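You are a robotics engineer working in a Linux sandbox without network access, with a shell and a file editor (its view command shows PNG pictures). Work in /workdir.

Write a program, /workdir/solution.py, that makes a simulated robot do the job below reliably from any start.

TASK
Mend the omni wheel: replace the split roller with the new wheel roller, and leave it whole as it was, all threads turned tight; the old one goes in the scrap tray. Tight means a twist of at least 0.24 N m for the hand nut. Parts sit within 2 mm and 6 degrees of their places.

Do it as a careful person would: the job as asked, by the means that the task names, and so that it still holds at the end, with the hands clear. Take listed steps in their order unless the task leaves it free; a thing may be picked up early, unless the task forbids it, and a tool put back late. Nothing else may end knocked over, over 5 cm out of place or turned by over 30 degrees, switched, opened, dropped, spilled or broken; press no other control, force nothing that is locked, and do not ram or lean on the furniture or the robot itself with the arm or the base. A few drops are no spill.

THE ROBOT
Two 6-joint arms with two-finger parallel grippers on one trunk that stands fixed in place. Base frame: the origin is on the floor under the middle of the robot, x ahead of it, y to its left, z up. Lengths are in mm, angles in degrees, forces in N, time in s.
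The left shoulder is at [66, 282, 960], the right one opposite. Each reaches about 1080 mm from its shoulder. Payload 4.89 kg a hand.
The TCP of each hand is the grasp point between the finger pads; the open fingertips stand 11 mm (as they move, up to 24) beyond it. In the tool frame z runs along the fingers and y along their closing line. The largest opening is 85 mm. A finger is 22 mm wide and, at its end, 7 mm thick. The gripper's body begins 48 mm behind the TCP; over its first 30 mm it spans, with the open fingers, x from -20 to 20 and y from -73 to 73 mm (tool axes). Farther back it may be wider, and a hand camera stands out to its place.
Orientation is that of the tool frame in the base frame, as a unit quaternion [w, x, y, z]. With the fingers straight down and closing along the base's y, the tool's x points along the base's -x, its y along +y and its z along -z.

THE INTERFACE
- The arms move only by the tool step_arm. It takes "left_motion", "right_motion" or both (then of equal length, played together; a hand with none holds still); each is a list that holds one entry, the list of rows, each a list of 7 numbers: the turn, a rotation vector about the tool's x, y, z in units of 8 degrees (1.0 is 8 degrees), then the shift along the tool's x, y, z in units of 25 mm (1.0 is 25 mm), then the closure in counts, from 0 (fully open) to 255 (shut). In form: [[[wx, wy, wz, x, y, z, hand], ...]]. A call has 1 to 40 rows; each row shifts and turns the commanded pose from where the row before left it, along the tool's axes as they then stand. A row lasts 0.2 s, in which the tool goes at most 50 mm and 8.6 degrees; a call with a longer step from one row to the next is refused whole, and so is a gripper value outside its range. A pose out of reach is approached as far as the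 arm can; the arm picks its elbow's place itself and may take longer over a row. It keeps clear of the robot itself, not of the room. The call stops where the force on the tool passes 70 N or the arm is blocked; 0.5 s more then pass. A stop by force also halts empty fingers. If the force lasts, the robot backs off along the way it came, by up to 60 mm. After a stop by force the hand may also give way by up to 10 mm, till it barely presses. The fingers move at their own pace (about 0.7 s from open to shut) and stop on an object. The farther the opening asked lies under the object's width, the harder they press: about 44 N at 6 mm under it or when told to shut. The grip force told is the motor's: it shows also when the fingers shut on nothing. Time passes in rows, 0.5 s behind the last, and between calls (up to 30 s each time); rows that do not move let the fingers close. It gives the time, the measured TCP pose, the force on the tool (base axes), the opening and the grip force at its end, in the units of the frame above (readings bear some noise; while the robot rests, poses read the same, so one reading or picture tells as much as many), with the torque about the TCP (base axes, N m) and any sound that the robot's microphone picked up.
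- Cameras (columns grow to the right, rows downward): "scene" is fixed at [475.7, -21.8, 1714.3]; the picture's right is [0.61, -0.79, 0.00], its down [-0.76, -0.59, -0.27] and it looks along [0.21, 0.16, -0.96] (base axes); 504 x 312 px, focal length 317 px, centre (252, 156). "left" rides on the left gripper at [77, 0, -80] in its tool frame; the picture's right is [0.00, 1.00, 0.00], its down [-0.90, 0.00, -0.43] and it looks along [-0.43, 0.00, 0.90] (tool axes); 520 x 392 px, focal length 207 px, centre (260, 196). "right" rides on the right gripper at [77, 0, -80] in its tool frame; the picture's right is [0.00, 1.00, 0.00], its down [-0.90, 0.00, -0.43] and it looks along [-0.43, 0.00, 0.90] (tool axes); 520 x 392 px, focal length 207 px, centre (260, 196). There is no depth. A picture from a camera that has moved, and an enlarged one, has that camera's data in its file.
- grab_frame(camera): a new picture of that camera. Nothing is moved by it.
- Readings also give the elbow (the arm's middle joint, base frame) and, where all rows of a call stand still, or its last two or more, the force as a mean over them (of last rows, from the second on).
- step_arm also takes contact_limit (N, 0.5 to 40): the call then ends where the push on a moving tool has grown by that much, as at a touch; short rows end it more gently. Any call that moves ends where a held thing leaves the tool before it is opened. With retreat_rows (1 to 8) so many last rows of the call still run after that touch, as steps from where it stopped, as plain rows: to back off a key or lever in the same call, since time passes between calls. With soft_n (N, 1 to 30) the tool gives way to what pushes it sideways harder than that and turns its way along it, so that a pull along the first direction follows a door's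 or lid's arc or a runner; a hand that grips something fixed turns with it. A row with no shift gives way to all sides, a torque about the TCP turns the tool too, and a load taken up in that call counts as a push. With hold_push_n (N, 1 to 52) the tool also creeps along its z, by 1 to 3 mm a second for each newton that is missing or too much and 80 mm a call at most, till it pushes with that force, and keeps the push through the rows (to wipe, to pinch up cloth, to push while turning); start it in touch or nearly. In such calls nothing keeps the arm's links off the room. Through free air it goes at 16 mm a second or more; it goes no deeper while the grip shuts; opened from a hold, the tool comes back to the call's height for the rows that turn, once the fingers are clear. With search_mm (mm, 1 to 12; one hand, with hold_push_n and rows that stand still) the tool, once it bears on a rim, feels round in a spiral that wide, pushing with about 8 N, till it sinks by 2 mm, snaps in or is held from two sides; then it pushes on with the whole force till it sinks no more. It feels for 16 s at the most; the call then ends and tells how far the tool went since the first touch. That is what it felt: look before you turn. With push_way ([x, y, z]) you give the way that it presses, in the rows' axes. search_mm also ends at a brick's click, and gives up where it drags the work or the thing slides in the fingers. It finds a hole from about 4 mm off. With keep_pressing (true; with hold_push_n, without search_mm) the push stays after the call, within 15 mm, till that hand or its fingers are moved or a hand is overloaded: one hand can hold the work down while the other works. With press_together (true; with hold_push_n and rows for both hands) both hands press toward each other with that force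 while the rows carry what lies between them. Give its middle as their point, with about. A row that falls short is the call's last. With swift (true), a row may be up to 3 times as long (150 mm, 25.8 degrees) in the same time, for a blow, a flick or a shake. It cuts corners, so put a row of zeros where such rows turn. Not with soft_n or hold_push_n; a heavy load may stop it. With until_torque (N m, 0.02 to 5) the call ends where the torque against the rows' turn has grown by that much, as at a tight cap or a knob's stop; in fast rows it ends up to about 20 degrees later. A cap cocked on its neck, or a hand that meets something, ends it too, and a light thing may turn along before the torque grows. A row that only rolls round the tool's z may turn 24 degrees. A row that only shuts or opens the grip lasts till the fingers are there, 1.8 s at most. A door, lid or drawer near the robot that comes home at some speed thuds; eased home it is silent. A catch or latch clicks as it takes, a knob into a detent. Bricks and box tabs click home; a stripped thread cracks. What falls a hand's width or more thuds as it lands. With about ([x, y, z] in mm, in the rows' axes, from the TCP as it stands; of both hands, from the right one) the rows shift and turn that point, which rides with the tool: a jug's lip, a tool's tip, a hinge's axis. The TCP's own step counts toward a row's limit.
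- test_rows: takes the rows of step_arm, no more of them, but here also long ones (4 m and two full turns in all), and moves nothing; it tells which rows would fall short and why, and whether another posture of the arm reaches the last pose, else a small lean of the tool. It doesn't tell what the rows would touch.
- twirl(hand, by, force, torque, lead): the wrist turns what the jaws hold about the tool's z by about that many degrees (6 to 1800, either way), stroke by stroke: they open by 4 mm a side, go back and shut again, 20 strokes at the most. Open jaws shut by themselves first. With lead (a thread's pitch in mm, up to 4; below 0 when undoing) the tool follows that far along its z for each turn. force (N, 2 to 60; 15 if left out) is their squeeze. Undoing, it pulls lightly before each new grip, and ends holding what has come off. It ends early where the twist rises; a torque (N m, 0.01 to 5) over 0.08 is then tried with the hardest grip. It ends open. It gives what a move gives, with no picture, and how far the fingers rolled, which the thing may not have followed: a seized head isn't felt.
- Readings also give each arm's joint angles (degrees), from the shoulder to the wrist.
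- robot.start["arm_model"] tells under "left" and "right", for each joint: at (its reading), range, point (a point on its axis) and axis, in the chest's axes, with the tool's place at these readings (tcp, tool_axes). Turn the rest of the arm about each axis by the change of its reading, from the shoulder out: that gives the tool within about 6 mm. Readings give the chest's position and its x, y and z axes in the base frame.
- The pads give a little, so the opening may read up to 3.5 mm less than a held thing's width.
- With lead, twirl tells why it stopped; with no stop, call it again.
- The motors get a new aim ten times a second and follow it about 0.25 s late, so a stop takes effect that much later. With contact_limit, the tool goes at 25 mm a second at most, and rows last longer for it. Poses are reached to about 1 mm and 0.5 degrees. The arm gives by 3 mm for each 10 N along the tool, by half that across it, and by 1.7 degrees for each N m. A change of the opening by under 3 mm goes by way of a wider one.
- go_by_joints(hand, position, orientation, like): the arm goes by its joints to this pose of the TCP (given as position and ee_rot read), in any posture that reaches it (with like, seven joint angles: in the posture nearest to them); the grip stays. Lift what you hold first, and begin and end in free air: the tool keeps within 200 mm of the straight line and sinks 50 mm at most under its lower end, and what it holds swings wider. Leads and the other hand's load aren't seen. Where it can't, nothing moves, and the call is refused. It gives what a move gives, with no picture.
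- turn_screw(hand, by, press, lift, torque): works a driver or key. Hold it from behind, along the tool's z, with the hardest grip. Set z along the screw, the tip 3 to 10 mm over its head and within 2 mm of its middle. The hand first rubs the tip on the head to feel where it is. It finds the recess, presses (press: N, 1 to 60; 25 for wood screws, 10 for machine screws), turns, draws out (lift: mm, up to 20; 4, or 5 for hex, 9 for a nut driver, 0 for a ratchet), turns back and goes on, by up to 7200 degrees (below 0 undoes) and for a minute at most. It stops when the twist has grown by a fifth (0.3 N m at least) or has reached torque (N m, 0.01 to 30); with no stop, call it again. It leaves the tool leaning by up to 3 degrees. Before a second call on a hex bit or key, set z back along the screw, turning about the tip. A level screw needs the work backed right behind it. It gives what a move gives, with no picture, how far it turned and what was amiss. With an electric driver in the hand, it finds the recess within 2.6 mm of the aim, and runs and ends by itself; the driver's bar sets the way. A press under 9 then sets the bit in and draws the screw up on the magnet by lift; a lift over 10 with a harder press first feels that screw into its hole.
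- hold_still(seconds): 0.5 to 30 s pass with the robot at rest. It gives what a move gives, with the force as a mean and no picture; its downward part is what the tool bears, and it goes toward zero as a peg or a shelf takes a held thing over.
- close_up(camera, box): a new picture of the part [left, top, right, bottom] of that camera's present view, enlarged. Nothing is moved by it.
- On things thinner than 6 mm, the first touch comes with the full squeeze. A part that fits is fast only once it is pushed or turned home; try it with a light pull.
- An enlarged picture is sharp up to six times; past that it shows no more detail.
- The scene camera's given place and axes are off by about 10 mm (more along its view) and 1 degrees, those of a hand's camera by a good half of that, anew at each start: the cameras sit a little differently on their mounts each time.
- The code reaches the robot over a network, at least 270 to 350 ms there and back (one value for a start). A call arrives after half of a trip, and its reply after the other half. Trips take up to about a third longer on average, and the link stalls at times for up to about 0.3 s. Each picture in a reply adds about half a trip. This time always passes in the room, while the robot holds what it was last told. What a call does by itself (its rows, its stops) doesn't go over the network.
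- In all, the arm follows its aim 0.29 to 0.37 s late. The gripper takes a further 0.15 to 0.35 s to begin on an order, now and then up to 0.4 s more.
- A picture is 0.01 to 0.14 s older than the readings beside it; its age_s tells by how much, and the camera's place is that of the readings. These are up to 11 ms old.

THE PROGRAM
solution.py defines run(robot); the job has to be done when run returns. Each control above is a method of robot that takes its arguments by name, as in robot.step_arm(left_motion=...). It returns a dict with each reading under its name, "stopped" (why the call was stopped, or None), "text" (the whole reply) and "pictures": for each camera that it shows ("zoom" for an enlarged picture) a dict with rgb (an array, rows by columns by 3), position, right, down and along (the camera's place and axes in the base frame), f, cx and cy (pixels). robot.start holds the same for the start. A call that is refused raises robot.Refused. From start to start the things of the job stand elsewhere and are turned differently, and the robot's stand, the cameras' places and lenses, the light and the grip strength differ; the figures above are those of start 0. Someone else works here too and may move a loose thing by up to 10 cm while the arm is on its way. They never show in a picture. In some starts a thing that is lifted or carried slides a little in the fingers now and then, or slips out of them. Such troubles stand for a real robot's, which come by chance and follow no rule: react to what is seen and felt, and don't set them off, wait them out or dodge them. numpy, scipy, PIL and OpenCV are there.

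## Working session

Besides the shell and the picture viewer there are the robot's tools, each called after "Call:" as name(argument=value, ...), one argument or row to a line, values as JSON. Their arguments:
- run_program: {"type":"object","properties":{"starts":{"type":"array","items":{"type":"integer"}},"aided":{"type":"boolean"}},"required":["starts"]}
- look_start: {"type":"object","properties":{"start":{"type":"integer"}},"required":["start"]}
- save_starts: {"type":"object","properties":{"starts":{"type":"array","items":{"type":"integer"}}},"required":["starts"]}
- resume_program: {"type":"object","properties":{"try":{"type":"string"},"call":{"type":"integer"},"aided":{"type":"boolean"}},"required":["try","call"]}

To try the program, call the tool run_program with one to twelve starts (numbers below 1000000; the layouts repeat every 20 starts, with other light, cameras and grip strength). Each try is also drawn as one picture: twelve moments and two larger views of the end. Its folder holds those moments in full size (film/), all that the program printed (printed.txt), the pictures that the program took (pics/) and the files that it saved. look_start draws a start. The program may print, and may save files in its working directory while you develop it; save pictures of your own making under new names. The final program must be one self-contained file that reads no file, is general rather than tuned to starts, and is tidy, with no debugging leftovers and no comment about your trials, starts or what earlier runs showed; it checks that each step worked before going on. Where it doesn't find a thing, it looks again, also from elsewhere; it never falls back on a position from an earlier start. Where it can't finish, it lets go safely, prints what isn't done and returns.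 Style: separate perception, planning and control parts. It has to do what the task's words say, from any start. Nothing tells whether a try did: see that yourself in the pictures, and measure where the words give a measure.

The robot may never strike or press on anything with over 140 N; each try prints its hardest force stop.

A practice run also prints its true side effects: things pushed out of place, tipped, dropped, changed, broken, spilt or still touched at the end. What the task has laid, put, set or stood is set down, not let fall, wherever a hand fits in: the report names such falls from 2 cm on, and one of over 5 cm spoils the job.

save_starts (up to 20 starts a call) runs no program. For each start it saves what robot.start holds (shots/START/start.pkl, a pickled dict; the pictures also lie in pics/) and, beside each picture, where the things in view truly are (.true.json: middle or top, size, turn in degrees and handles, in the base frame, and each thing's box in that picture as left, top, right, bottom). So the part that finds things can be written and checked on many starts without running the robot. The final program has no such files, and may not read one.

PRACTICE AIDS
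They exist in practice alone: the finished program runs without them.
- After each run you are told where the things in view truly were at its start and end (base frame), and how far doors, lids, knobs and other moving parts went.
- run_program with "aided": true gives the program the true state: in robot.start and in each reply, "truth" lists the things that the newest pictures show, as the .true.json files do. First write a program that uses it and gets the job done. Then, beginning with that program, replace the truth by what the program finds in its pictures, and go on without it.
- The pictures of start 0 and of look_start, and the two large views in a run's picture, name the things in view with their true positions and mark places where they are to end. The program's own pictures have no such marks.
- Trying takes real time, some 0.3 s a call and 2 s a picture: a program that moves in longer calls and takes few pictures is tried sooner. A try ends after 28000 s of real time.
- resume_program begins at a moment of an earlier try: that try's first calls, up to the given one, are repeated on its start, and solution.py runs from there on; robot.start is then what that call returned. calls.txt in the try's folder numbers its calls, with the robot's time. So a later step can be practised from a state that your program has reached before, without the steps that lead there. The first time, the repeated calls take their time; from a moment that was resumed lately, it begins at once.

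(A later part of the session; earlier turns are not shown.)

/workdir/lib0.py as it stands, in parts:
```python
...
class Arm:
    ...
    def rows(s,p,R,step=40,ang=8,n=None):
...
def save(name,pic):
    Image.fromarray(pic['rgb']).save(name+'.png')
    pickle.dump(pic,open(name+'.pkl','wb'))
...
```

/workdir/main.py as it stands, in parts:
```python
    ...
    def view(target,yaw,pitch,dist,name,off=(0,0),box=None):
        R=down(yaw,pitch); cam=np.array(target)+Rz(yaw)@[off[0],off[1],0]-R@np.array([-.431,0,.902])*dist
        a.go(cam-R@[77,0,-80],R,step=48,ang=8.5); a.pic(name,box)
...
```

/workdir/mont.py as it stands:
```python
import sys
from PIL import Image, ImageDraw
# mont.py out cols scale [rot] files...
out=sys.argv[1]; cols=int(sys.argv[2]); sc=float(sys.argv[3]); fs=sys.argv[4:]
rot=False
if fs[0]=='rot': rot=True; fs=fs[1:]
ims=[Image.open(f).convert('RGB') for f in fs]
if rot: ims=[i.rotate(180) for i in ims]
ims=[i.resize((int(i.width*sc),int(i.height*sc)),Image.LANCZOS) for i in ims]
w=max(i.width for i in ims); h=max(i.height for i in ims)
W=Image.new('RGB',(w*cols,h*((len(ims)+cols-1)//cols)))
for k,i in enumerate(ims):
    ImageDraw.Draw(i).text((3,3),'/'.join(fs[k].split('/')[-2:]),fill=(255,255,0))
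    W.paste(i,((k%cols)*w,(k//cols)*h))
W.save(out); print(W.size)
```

```bash
cd /workdir
cd runs; python3 ../mont.py ../v/a.png 4 0.85 012_start0/s0.png 012_start5/s0.png 012_start13/s0.png 012_start14/s0.png 012_start17/{s1,v0,v1,v2}.png 012_start12/{s0,v3,n0,n1}.png
```

```text
(1768, 999)
```

View /workdir/v/a.png

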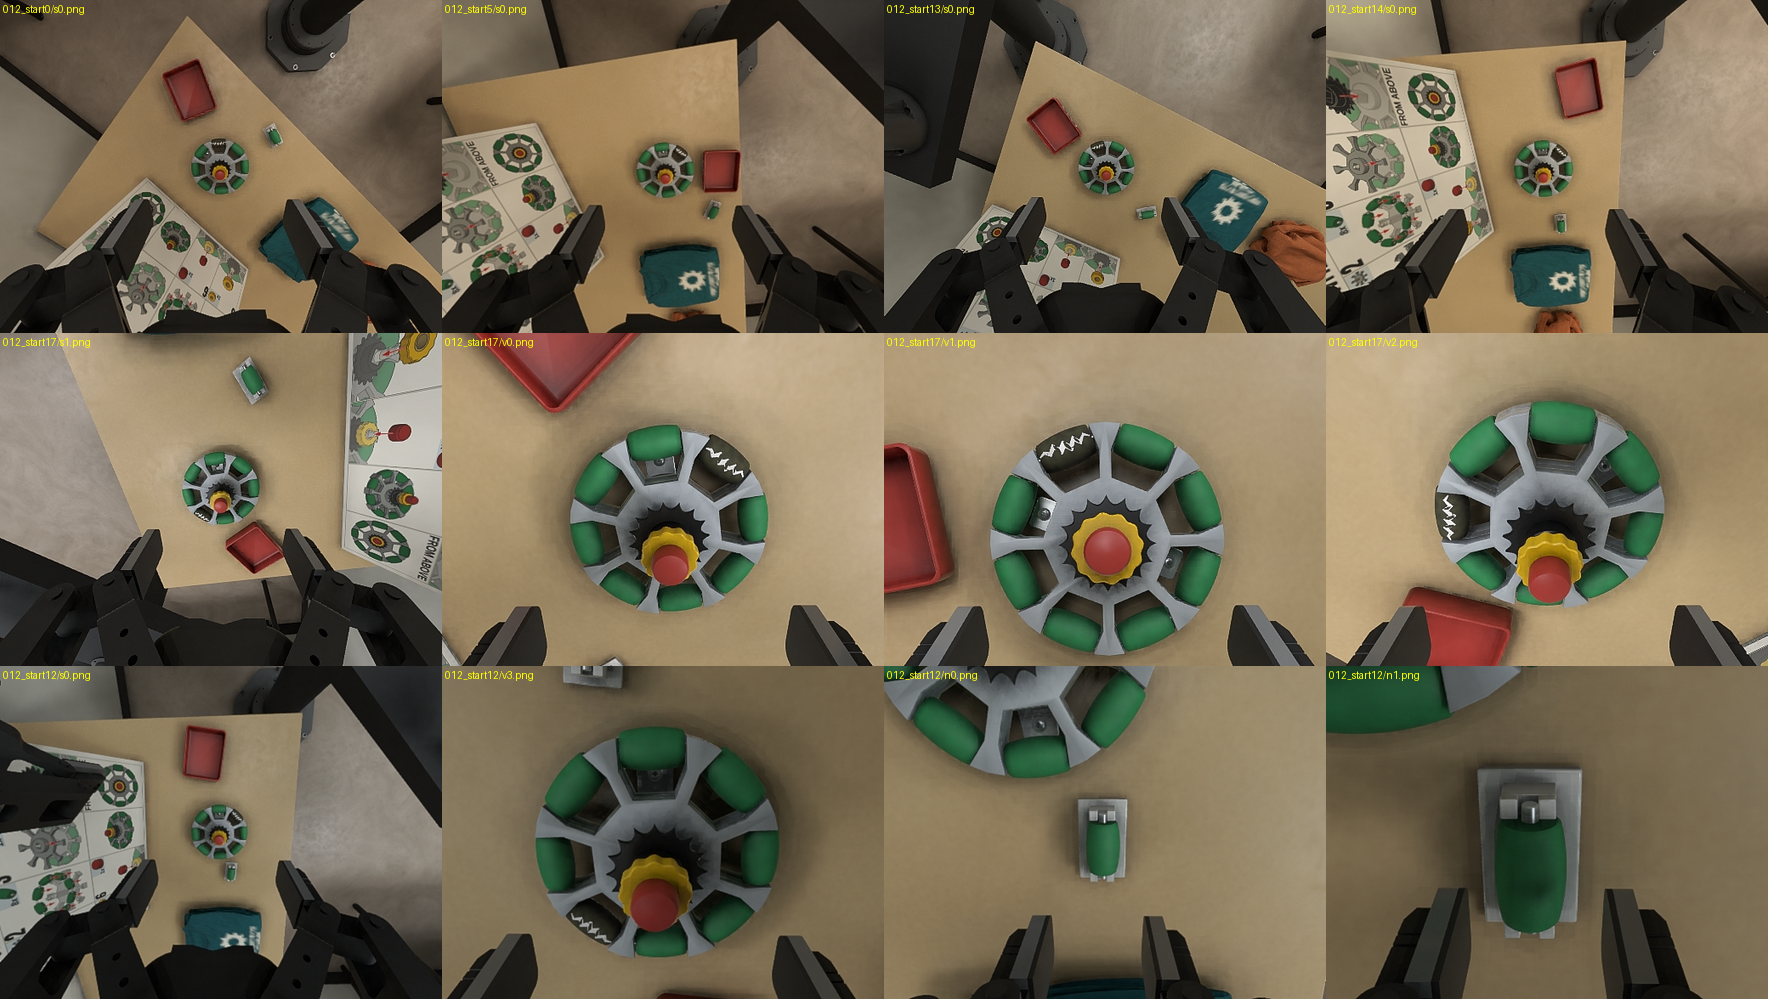

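```bash
cd /workdir; cat > rect.py <<'E'
import pickle,numpy as np,cv2
from PIL import Image
def load(f): return pickle.load(open(f,'rb'))
def proj(p,X):
    d=X-p['position']; z=d@p['along']
    return np.stack([p['f']*(d@p['right'])/z+p['cx']-.5,p['f']*(d@p['down'])/z+p['cy']-.5],-1)
def rect(p,c,z,yaw,half,res,grid=5):
    g=np.arange(-half,half,res); x,y=np.meshgrid(g,-g); a=np.radians(yaw)
    X=np.stack([c[0]+x*np.cos(a)-y*np.sin(a),c[1]+x*np.sin(a)+y*np.cos(a),x*0+z],-1)
    uv=proj(p,X).astype(np.float32)
    im=cv2.remap(p['rgb'],uv[...,0],uv[...,1],cv2.INTER_CUBIC)
    im=(255*(im/255.)**.75).astype(np.uint8)
    if grid:
        for a in np.arange(-100,101,grid):
            for b in np.arange(-100,101,grid):
                cv2.circle(im,(int(round((a+half)/res)),int(round((half-b)/res))),2 if a==0 or b==0 else 1,(255,0,255),-1)
    return im
E
python3 - <<'E'
from rect import *
r='runs/011_start1/'
a=rect(load('runs/002_start1/z1.pkl'),(686,14),775,0,80,.19)
b=rect(load(r+'slot1.pkl'),(686-45,14),767,1.5,40,.095)
Image.fromarray(np.hstack([a,b])).save('v/a.png')
E
cd runs/011_start1; python3 ../../mont.py ../../v/b.png 4 0.85 rot hand_nut_table.png spr0.png spr_held1.png drive_sprocket_table.png cov0.png cov_held1.png side1.png side2.png
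```

```text
(1768, 666)
```

View /workdir/v/a.png

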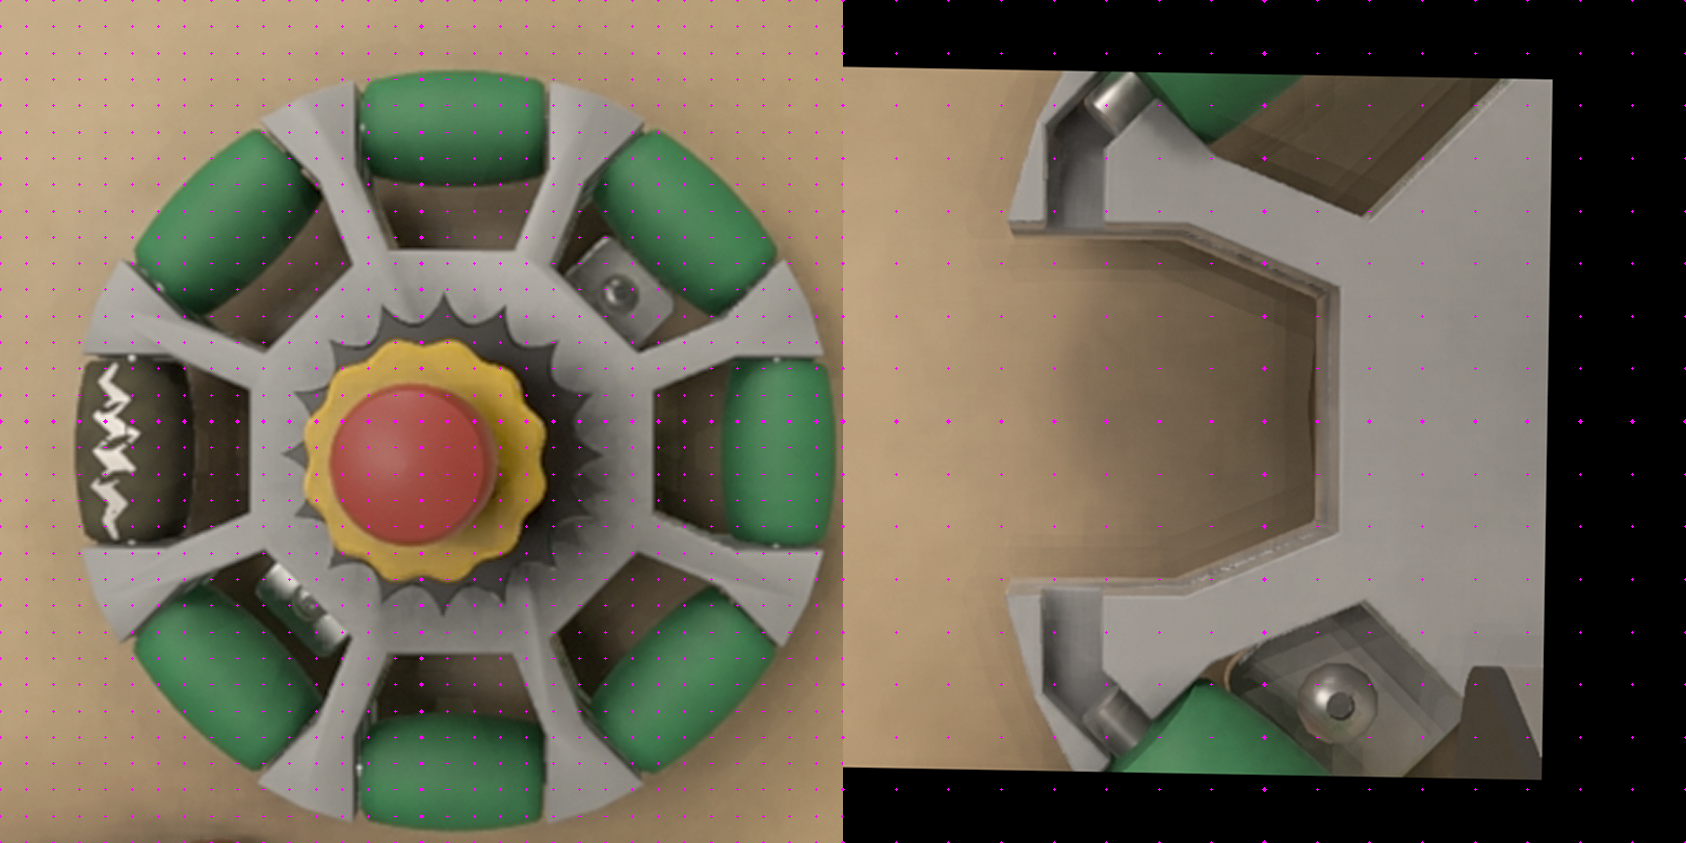

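View /workdir/v/b.png

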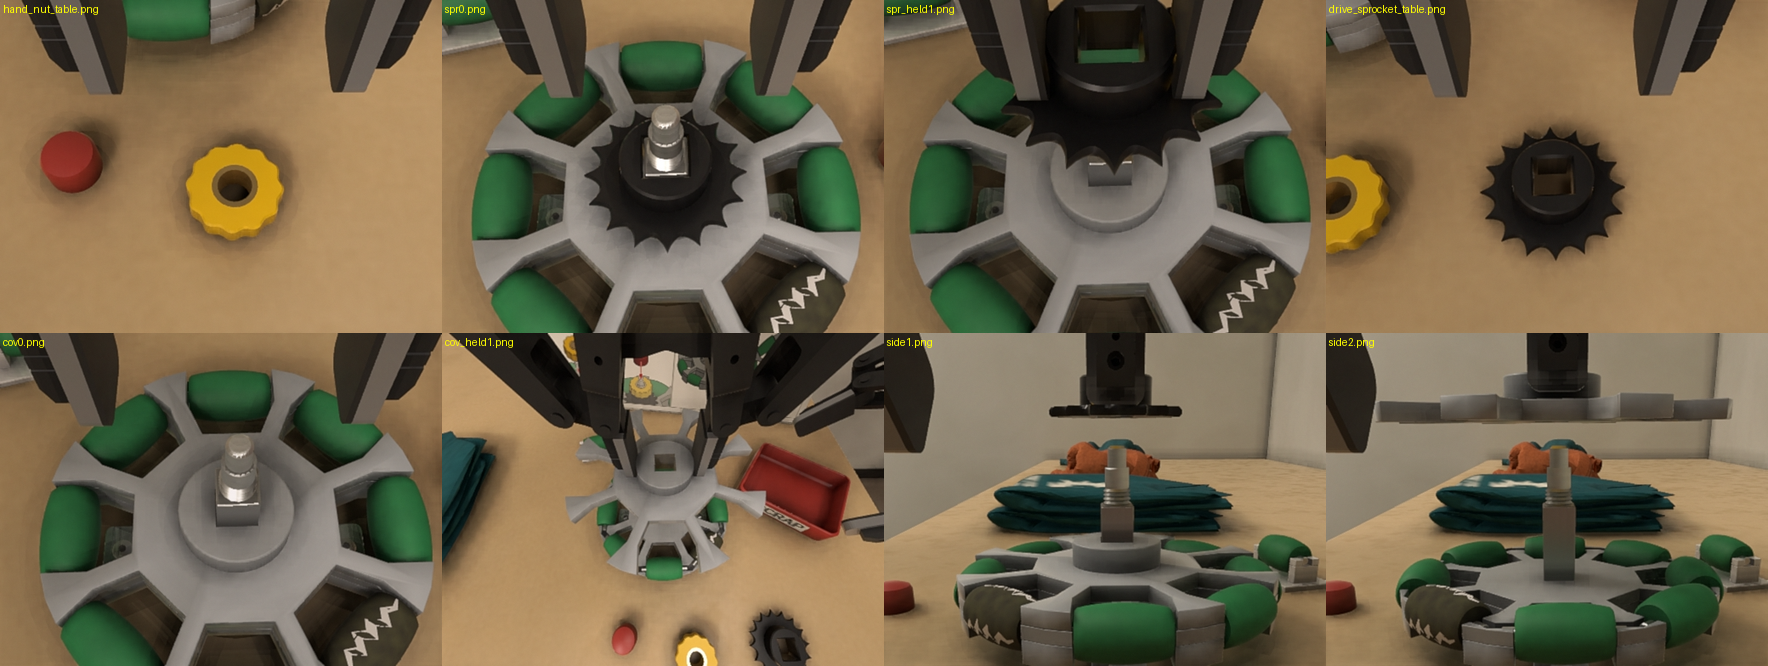

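```bash
mkdir -p /workdir/src; cd /workdir/src; cat > 00_head.py <<'E'
"""Replace the split roller of an omni wheel.

One hand (the worker) strips the wheel, swaps the roller and builds the wheel up
again; the other (the helper) holds the wheel down while the cap is pulled off.
Lengths are in mm, angles in degrees, forces in N, torques in N m.
"""
from dataclasses import dataclass, replace

import cv2
import numpy as np
from scipy import ndimage
from scipy.optimize import least_squares
from scipy.spatial.transform import Rotation

UP = np.array([0.0, 0.0, 1.0])


class Failure(Exception):
    """A step could not be done."""


# =============================================================================
# Geometry
# =============================================================================

def turn(axis, degrees):
    return Rotation.from_euler(axis, degrees, degrees=True).as_matrix()


def heading(degrees):
    return turn("z", degrees)[:, 0]


def bearing(vector):
    return float(np.degrees(np.arctan2(vector[1], vector[0])))


def nearest(angle, to, period=360.0):
    """The angle, shifted by whole periods to lie as near as it can to another."""
    return to + (angle - to + period / 2) % period - period / 2


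def flat_distance(a, b):
    return float(np.hypot(a[0] - b[0], a[1] - b[1]))


def at_height(point, z):
    return np.array([point[0], point[1], z], float)


@dataclass(frozen=True)
class Pose:
    """A frame in the base frame: its origin p and its axes, the columns of R."""
    p: np.ndarray
    R: np.ndarray

    @staticmethod
    def level(p, yaw=0.0):
        return Pose(np.array(p, float), turn("z", yaw))

    @property
    def yaw(self):
        return bearing(self.R[:, 0])

    @property
    def tilt(self):
        return float(np.degrees(np.arccos(np.clip(self.R[2, 2], -1, 1))))

    def __matmul__(self, other):
        return Pose(self.outer(other.p), self.R @ other.R)

    def inverse(self):
        return Pose(-self.p @ self.R, self.R.T)

    def outer(self, points):
        return np.asarray(points) @ self.R.T + self.p

    def inner(self, points):
        return (np.asarray(points) - self.p) @ self.R

    def nudged(self, step):
        """Shifted by step[:3] and turned by the rotation vector step[3:], in its own axes."""
        return self @ Pose(np.array(step[:3], float),
                           Rotation.from_rotvec(step[3:], degrees=True).as_matrix())


def fingertip(width):
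    """How far the fingertips stand beyond the TCP at this opening."""
    return float(np.interp(width, [0, 28, 36, 45, 57, 70, 85], [24, 24, 23.2, 21.9, 19.5, 16, 11]))


E
cat > 10_parts.py <<'E'
# =============================================================================
# The parts
# =============================================================================

class Shape:
    """A body lofted through closed rings of points, with the colour that it has."""

    def __init__(self, colour, rings, top_rim_only=False):
        self.colour = colour
        self.rings = np.array(rings, float)
        self.top_rim_only = top_rim_only
        self.along = np.roll(self.rings, -1, axis=1) - self.rings
        self.middles = self.rings + self.along / 2
        self.across = np.diff(self.rings, axis=0)
        axis = self.rings[-1].mean(0) - self.rings[0].mean(0)
        end = np.broadcast_to(axis, self.rings[:1].shape)
        walls = np.cross(self.along[:-1], np.diff(self.middles, axis=0))
        normals = np.concatenate([-end, walls, end])
        self.normals = normals / np.linalg.norm(normals, axis=-1, keepdims=True)

    def outline(self, eye):
        """Points, directions and outward normals of the edges that bound it, seen from eye."""
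        sight = eye - self.middles
        below = np.sum(self.normals[:-1] * sight, -1) > 0
        above = np.sum(self.normals[1:] * sight, -1) > 0
        rim = below != above
        if self.top_rim_only:
            facing = np.sum(self.normals[-2] * sight[-1], -1) / np.linalg.norm(sight[-1], axis=-1)
            rim[:-1] = False
            rim[-1] |= facing > 0.2
            return self.middles[rim], self.along[rim], self.normals[:-1][rim]
        walls, before = self.normals[1:-1], np.roll(self.normals[1:-1], 1, axis=1)
        points = self.rings[:-1] + self.across / 2
        side = ((np.sum(walls * (eye - points), -1) > 0)
                != (np.sum(before * (eye - points), -1) > 0))
        return (np.concatenate([self.middles[rim], points[side]]),
                np.concatenate([self.along[rim], self.across[side]]),
                np.concatenate([(self.normals[:-1] + self.normals[1:])[rim], (walls + before)[side]]))


def ring(radius, z, count=72):
    """A level ring; radius is a number or a function of the angle."""
    angles = np.arange(count) * 360.0 / count
    r = radius(angles) if callable(radius) else radius
    return np.stack([r * np.cos(np.radians(angles)), r * np.sin(np.radians(angles)),
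                     np.full(count, float(z))], -1)


def spoked_ring(z):
    """The outline that hub and cover share; the x axis passes through a roller's bay."""
    corners = np.array([(68.3, -17.6), (51.6, -17.6), (37.0, -11.55), (37.0, 11.55), (51.6, 17.6),
                        (68.3, 17.6), *(70.55 * heading(a)[:2] for a in (18.5, 22.5, 26.5)),
                        (turn("z", 45) @ [68.3, -17.6, 0])[:2]])
    bay = np.concatenate([np.linspace(a, b, int(np.linalg.norm(b - a) / 2) + 1, endpoint=False)
                          for a, b in zip(corners, corners[1:])])
    bay = np.column_stack([bay, np.full(len(bay), float(z))])
    return np.concatenate([bay @ turn("z", 45 * k).T for k in range(8)])


def nut_ring(z, inset=0.0):
    return ring(lambda a: 17.2 + 0.8 * np.cos(np.radians(12 * a)) - inset, z, 144)


def sprocket_ring(z):
    return ring(lambda a: np.interp(abs(nearest(a, 0, 22.5)), [0, 2.8, 5.6, 8.4, 11.25],
                                    [27.0, 24.3, 23.0, 22.4, 22.2]), z, 128)


def roller_rings():
    """A barrel along the x axis."""
    return [ring(11.0 - 2.0 * (x / 17.0) ** 2, x, 48)[:, [2, 0, 1]] for x in np.linspace(-17, 17, 25)]


CAP_SHAPE = Shape("red", [ring(11.0, z) for z in np.linspace(0, 13.5, 10)] + [ring(10.0, 14.5)])
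NUT_SHAPE = Shape("yellow", [nut_ring(3.0, 0.8), nut_ring(3.8), nut_ring(8.5), nut_ring(13.2),
                             nut_ring(14.0, 0.8)])
SPROCKET_SHAPE = Shape("black", [sprocket_ring(0.0), sprocket_ring(4.0)])
COVER_SHAPE = Shape("grey", [spoked_ring(0.0), spoked_ring(8.0)])
COVER_RIM = Shape("grey", COVER_SHAPE.rings, top_rim_only=True)
HUB_RIM = Shape("grey", [spoked_ring(-8.0), spoked_ring(0.0)], top_rim_only=True)
ROLLER_SHAPE = Shape("green", roller_rings())

E
cat > 20_vision.py <<'E'

# =============================================================================
# Perception
# =============================================================================

BENCH_RGB = np.array([200.0, 165.0, 112.0])   # every picture is balanced so that the bench looks so
CONTRAST = {                                  # colour mixes that are high on a part, nil on the bench
    "grey": np.array([0.15, -0.86, 1.0]),
    "green": np.array([-0.60, 1.0, -0.40]),
    "red": np.array([0.60, -1.0, 0.40]),
    "yellow": np.array([0.05, 0.62, -1.0]),
    "black": np.array([-0.4, -0.4, -0.2]),
}


class View:
    """A picture with its camera; for a hand's camera also the tool that may hide things."""

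    def __init__(self, picture, tool=None, width=None):
        self.rgb = picture["rgb"].astype(np.float32)
        axes = np.column_stack([picture["right"], picture["down"], picture["along"]])
        self.told = Pose(np.array(picture["position"], float), Rotation.from_matrix(axes).as_matrix())
        self.camera = self.told
        self.f = picture["f"]
        self.centre = np.array([picture["cx"], picture["cy"]]) - 0.5
        self.tool, self.width = tool, width

    def correct(self, mount_error):
        self.camera = self.told.nudged(mount_error)

    def balance(self, bench_rgb):
        self.rgb *= (BENCH_RGB / bench_rgb * bench_rgb[1] / BENCH_RGB[1]).astype(np.float32)

    def project(self, points):
        local = self.camera.inner(points)
        return self.f * local[..., :2] / np.maximum(local[..., 2:], 1.0) + self.centre

    def sample(self, image, pixels):
        grid = pixels.astype(np.float32)
        return cv2.remap(image, grid[..., 0], grid[..., 1], cv2.INTER_LINEAR,
                         borderMode=cv2.BORDER_REPLICATE)

    def sees(self, points):
        """Which points lie in the picture and are not behind the gripper."""
        pixels = self.project(points)
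        seen = np.all((pixels > 2) & (pixels < np.array(self.rgb.shape[1::-1]) - 3), -1)
        if self.tool is None:
            return seen
        eye, local = self.tool.inner(self.camera.p), self.tool.inner(points)
        tip, run = fingertip(self.width), np.maximum(eye[0] - local[..., 0], 1e-3)
        for x in (-12.0, -6.0, 0.0, 6.0, 12.0):
            crossing = eye + (local - eye) * ((eye[0] - x) / run)[..., None]
            back, out = tip - crossing[..., 2], abs(crossing[..., 1]) - self.width / 2
            finger = (back > -1) & (out > -0.7) & (out < 9 + np.maximum(0.7 * back, 2 * back - 45))
            seen &= ~((finger | (back > 55)) & (local[..., 0] < x))
        return seen


class Map:
    """A view laid out on a level plane, x along the columns and y along the rows."""

    def __init__(self, view, middle, radius, cell):
        steps = np.arange(-radius, radius + cell / 2, cell)
        x, y = np.meshgrid(steps, steps)
        self.cell = cell
        self.points = np.stack([x, y, 0 * x], -1) + middle
        self.seen = view.sees(self.points)
        blur = view.f * cell / np.linalg.norm(view.camera.p - middle) / 2
        picture = cv2.GaussianBlur(view.rgb, (0, 0), max(blur, 0.3))
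        self.rgb = view.sample(picture, view.project(self.points))
        r, g, b = np.moveaxis(np.log((self.rgb + 4) / (BENCH_RGB + 4)), -1, 0)
        self.warm, self.blue, self.light = r - g, b - g, g

    def mask(self, colour):
        warm, blue = self.warm, self.blue
        tan = self.seen & (abs(warm) < 0.09) & (blue < 0.11) & (blue > -0.25)
        light = self.light - (np.percentile(self.light[tan], 70) if tan.any() else 0.0)
        return self.seen & {
            "bench": tan & (light > -0.6),
            "green": (warm < -0.45) & (blue < 0.22),
            "red": (warm > 0.42) & (blue > -0.2),
            "yellow": (blue < -0.5) & (warm > -0.1) & (warm < 0.4),
            "grey": (blue > 0.17) & (warm > -0.4) & (warm < 0.05) & (light > -0.9),
            "black": (light < -0.9) & (abs(warm) < 0.45),
        }[colour]

    def share(self, mask, kernel):
        """At each place, the share of the kernel's cells that the mask fills."""
        return cv2.filter2D(mask.astype(np.float32), -1, kernel / kernel.sum(),
                            borderType=cv2.BORDER_CONSTANT)

    def band(self, inner, outer):
        steps = np.arange(-int(outer / self.cell), int(outer / self.cell) + 1) * self.cell
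        r = np.hypot(*np.meshgrid(steps, steps))
        return ((r >= inner) & (r <= outer)).astype(np.float32)

    def stencil(self, polygons, radius):
        half = int(radius / self.cell)
        kernel = np.zeros((2 * half + 1,) * 2, np.float32)
        for polygon in polygons:
            corners = np.round((polygon[:, :2] / self.cell + half) * 16).astype(np.int32)
            cv2.fillPoly(kernel, [corners], 1.0, shift=4)
        return kernel

    def peak(self, score):
        index = np.unravel_index(np.argmax(score), score.shape)
        return float(score[index]), self.points[index].copy()


@dataclass
class Edges:
    """Points of a shape with the pixels where their edges were found."""
    points: np.ndarray
    pixels: np.ndarray
    normals: np.ndarray
    sought: int

    def misses(self, view, pose):
        return np.sum((view.project(pose.outer(self.points)) - self.pixels) * self.normals, -1)


def find_edges(view, shape, pose, reach):
    """Seek the shape's outline in the picture, up to reach (mm) from where the pose puts it."""
    points, along, outward = shape.outline(pose.inner(view.camera.p))
    seen = view.sees(pose.outer(points))
    points, along, outward = points[seen], along[seen], outward[seen]
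    if len(points) < 8:
        return Edges(np.zeros((0, 3)), np.zeros((0, 2)), np.zeros((0, 2)), 8)
    pixels = view.project(pose.outer(points))
    normals = (view.project(pose.outer(points + 0.1 * along)) - pixels)[:, ::-1] * [1, -1]
    normals /= np.linalg.norm(normals, axis=1, keepdims=True) + 1e-9
    out = view.project(pose.outer(points + 0.1 * outward)) - pixels
    normals *= np.sign(np.sum(normals * out, 1))[:, None]

    span = max(2.5, reach * view.f / np.linalg.norm(pose.p - view.camera.p))
    steps = np.arange(-np.ceil(span) - 3, np.ceil(span) + 3.1, 0.5)
    image = view.rgb @ CONTRAST[shape.colour].astype(np.float32)
    lines = view.sample(image, pixels[:, None] + steps[:, None] * normals[:, None])
    fall = -ndimage.gaussian_filter1d(lines, 1.6, axis=1, order=1, mode="nearest")
    crest = (fall > np.roll(fall, 1, 1)) & (fall >= np.roll(fall, -1, 1)) & (abs(steps) <= span)
    best = np.argmax(crest * fall * (1 - 0.4 * (steps / span) ** 2).clip(0), 1).clip(1, len(steps) - 2)
    index = np.arange(len(points))
    before, top, after = (fall[index, best + k] for k in (-1, 0, 1))
    good = crest[index, best] & (top > max(0.6, 0.3 * np.percentile(top, 75)))
    shift = steps[best] + 0.25 * (after - before) / np.maximum(2 * top - before - after, 1e-6)
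    return Edges(points[good], (pixels + shift[:, None] * normals)[good], normals[good], len(points))


LEVEL = np.array([9.0, 9.0, 0.02, 0.01, 0.01, 9.0])      # how freely a fit may shift and turn a pose
ANY_HEIGHT = np.array([9.0, 9.0, 9.0, 0.01, 0.01, 9.0])
ANY_POSE = np.full(6, 9.0)


def fit_pose(view, shape, guess, freedom=LEVEL, reaches=(3.0, 1.5, 0.7, 0.5)):
    """Fit the shape to the picture; gives the pose and the share of its outline that agrees."""
    step = np.zeros(6)
    for reach in reaches:
        edges = find_edges(view, shape, guess.nudged(step), reach)
        if len(edges.points) < 8:
            return guess, 0.0
        scale = max(0.4, 0.3 * reach * view.f / np.linalg.norm(guess.p - view.camera.p))

        def residuals(x):
            return np.concatenate([tempered(edges.misses(view, guess.nudged(x)), scale), x / freedom])

        step = least_squares(residuals, step, x_scale=np.minimum(freedom, 1.0), max_nfev=12).x
    pose = guess.nudged(step)
    return pose, float(np.sum(abs(edges.misses(view, pose)) < 1.0) / edges.sought)


def tempered(misses, scale):
    """Residuals whose squares grow only slowly for outliers."""
    return np.sign(misses) * scale * np.sqrt(np.log1p((misses / scale) ** 2))

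E
cd ..; cat > t_cal.py <<'E'
import sys,pickle,time
from PIL import Image
exec(open('src/00_head.py').read()+open('src/10_parts.py').read()+open('src/20_vision.py').read())
np.set_printoptions(suppress=True,precision=2,linewidth=200)
def load(f): return pickle.load(open(f,'rb'))
def bench_colour(view,c):
    m=Map(view,at_height(c,740),110,3); r=np.linalg.norm(m.points-at_height(c,740),axis=-1)
    return np.median(m.rgb[m.seen&(r>85)&(r<105)],axis=0)
def coarse(view,c):
    m=Map(view,at_height(c,772),100,1.0); g=m.mask('green'); best=(-9,)
    grey=m.mask('grey')
    _,p=m.peak(m.share(g,m.band(52,72)))
    for yaw in range(0,45,3):
        k=m.stencil([spoked_ring(0)@turn('z',yaw).T],72)*m.band(40,72)
        s,q=m.peak(m.share(grey,k)+m.share(g,m.band(52,72)*(1-k)))
        if s>best[0]: best=(s,q,yaw)
    return Pose.level(at_height(best[1],767),best[2])
def draw(view,items,sc=2):
    im=cv2.resize(np.clip(view.rgb,0,255).astype(np.uint8),None,fx=sc,fy=sc,interpolation=cv2.INTER_CUBIC)
    for shape,pose in items:
        e=find_edges(view,shape,pose,0.5); ms=e.misses(view,pose)
        pts=shape.outline(pose.inner(view.camera.p))[0]; pts=pose.outer(pts); pts=pts[view.sees(pts)]
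        for u in view.project(pts): cv2.circle(im,tuple(np.round((u+.5)*sc-.5).astype(int)),1,(0,0,255),-1)
        for u,m in zip(e.pixels,ms): cv2.circle(im,tuple(np.round((u+.5)*sc-.5).astype(int)),1,(0,255,255) if abs(m)<1 else (255,0,255),-1)
    return im
def calib(views,c,capz=49.6,cover=None,cap=None,fpar=False):
    cover=cover or COVER_RIM; cap=cap or CAP_SHAPE
    poses=[]
    for v in views:
        g=coarse(v,c); p,q=fit_pose(v,cover,g,ANY_HEIGHT); poses.append(p)
    w0=Pose.level(np.mean([p.p for p in poses],0),poses[0].yaw)
    poses=[Pose.level(p.p,nearest(p.yaw,w0.yaw,45)) for p in poses]
    E=[(v,find_edges(v,cover,p,.6),0) for v,p in zip(views,poses)]
    x=np.zeros(12); f0=[v.f for v in views]
    def state(x):
        for v,f in zip(views,f0): v.correct(x[:6]); v.f=f*(1+x[11]/100*fpar)
        w=w0.nudged([*x[6:9],0,0,x[9]]); return w,w@Pose.level([0,0,capz+x[10]])
    def res(x):
        W=state(x)
        return np.concatenate([tempered(e.misses(v,W[k]),.5) for v,e,k in E]+[x/30])
    for it,reach in enumerate([1.5,.6,.5,None]):
        x=least_squares(res,x,max_nfev=25).x; W=state(x)
        if reach: E=[(v,find_edges(v,s,W[k],reach),k) for v in views for k,s in enumerate([cover,cap])]
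    return x,W,E
if __name__=='__main__':
  for s in [0,5,12,13,14,17]:
    d=f'runs/012_start{s}/'; c=np.array(load(d+'T.pkl')['wheel cover']['centre'])
    views=[View(load(d+f'v{i}.pkl')) for i in range(4)]
    bc=bench_colour(views[0],c)
    for v in views: v.balance(bc)
    t=time.time()
    x,W,E=calib(views,c,fpar=len(sys.argv)>1)
    print(s,c,bc,'x',x,'wheel',W[0].p,round(W[0].yaw,2),round(time.time()-t,1))
    print('    ',[(len(e.points),e.sought,round(float(np.median(e.misses(v,W[k]))),2),round(float(np.median(abs(e.misses(v,W[k])))),2)) for v,e,k in E])
    if s==17: Image.fromarray(np.hstack([draw(v,[(COVER_RIM,W[0]),(CAP_SHAPE,W[1])],2.6)[200:950,330:1080] for v in views[1:3]])).save('v/a.png')
E
python3 t_cal.py; python3 t_cal.py f | grep wheel
```

```text
0 [775.  45. 776.] [132.86 108.25  77.03] x [ 1.    1.12  3.09 -0.48  0.33 -0.13  1.81 -0.35 -1.53  0.2  -1.18  0.  ] wheel [776.01  45.01 765.9 ] 0.12 1.1
     [(332, 348, 0.07, 0.19), (90, 90, 0.88, 0.88), (302, 310, 0.14, 0.22), (90, 90, 0.82, 0.82), (379, 418, 0.16, 0.24), (69, 92, 0.4, 0.62), (336, 360, 0.15, 0.25), (74, 90, 0.67, 0.67)]
5 [580.  49. 776.] [133.66 107.78  71.48] x [-4.06 -1.63  0.11  0.24  0.01 -0.85 -2.1  -0.35 -1.25  0.9  -0.89  0.  ] wheel [579.61  48.71 765.51] 0.85 1.1
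     [(330, 348, 0.03, 0.17), (90, 90, 0.9, 0.9), (253, 262, 0.11, 0.28), (90, 90, 1.12, 1.12), (352, 388, 0.14, 0.3), (70, 92, 0.73, 0.74), (330, 354, 0.1, 0.25), (70, 90, 0.99, 0.99)]
12 [580. 120. 776.] [105.51  92.08  68.61] x [ 3.38  3.56 -9.53  0.05 -0.23 -0.13  1.24  1.17  9.83  0.09 -1.09  0.  ] wheel [580.39 119.33 765.84] -0.26 1.1
     [(332, 348, 0.03, 0.17), (89, 90, 0.69, 0.69), (264, 272, 0.03, 0.16), (90, 90, 0.61, 0.61), (378, 412, 0.01, 0.19), (67, 90, 0.29, 0.73), (336, 354, 0.11, 0.25), (75, 90, 0.56, 0.56)]
13 [ 545. -325.  776.] [120.14 100.63  71.32] x [  1.78  -0.06 -11.98  -0.28  -0.4   -0.21  -0.94  -1.22  11.28   0.13  -1.52   0.  ] wheel [ 545.01 -324.8   766.95] 0.32 1.1
     [(381, 404, 0.13, 0.21), (88, 90, 0.78, 0.78), (264, 274, 0.12, 0.19), (90, 90, 0.63, 0.63), (360, 406, 0.16, 0.28), (68, 90, 0.23, 0.69), (414, 441, 0.2, 0.32), (87, 90, 0.54, 0.54)]
14 [721.  49. 776.] [143.77 120.85  85.22] x [ 5.51 -2.32  7.97 -0.09  0.38 -0.17  2.11  1.34 -8.07  0.21 -1.04  0.  ] wheel [721.04  49.29 766.41] 0.06 1.1
     [(334, 352, 0.06, 0.17), (88, 90, 0.72, 0.72), (290, 296, 0.15, 0.22), (90, 90, 0.85, 0.85), (340, 385, 0.03, 0.22), (68, 92, 0.38, 0.61), (336, 363, 0.2, 0.28), (70, 90, 0.55, 0.55)]
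17 [580.  49. 776.] [155.94 136.44 103.53] x [ 0.08  2.58 -7.21  0.15 -0.51  0.71 -0.29 -0.07  7.11 -0.8  -1.32  0.  ] wheel [580.59  50.35 765.7 ] -0.37 0.8
     [(333, 348, 0.07, 0.2), (90, 90, 0.67, 0.67), (263, 272, 0.07, 0.14), (90, 90, 0.64, 0.64), (349, 386, 0.1, 0.2), (67, 90, 0.14, 0.69), (339, 357, 0.17, 0.24), (77, 90, 0.66, 0.66)]
0 [775.  45. 776.] [132.86 108.25  77.03] x [ 1.14  0.93  1.71 -0.53  0.29 -0.09  1.84 -0.34 -1.5   0.16 -1.16  0.67] wheel [776.03  45.01 765.94] 0.08 0.9
5 [580.  49. 776.] [133.66 107.78  71.48] x [-4.09 -1.64 -0.56  0.23  0.02 -0.86 -2.1  -0.35 -1.2   0.91 -0.86  0.31] wheel [579.61  48.71 765.56] 0.86 0.8
12 [580. 120. 776.] [105.51  92.08  68.61] x [  3.21   3.43 -11.     0.02  -0.18  -0.23   1.23   1.19   9.82   0.19  -1.04   0.68] wheel [580.39 119.35 765.84] -0.15 0.8
13 [ 545. -325.  776.] [120.14 100.63  71.32] x [  1.87  -0.16 -13.1   -0.31  -0.42  -0.17  -0.94  -1.23  11.29   0.09  -1.48   0.52] wheel [ 545.01 -324.81  766.95] 0.28 0.8
14 [721.  49. 776.] [143.77 120.85  85.22] x [ 5.63 -2.58  5.97 -0.17  0.35 -0.17  2.13  1.36 -8.05  0.21 -0.97  1.02] wheel [721.06  49.31 766.43] 0.06 1.0
17 [580.  49. 776.] [155.94 136.44 103.53] x [-0.08  2.38 -9.57  0.09 -0.46  0.64 -0.28 -0.05  7.1  -0.72 -1.24  1.12] wheel [580.59  50.37 765.7 ] -0.28 1.1
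```

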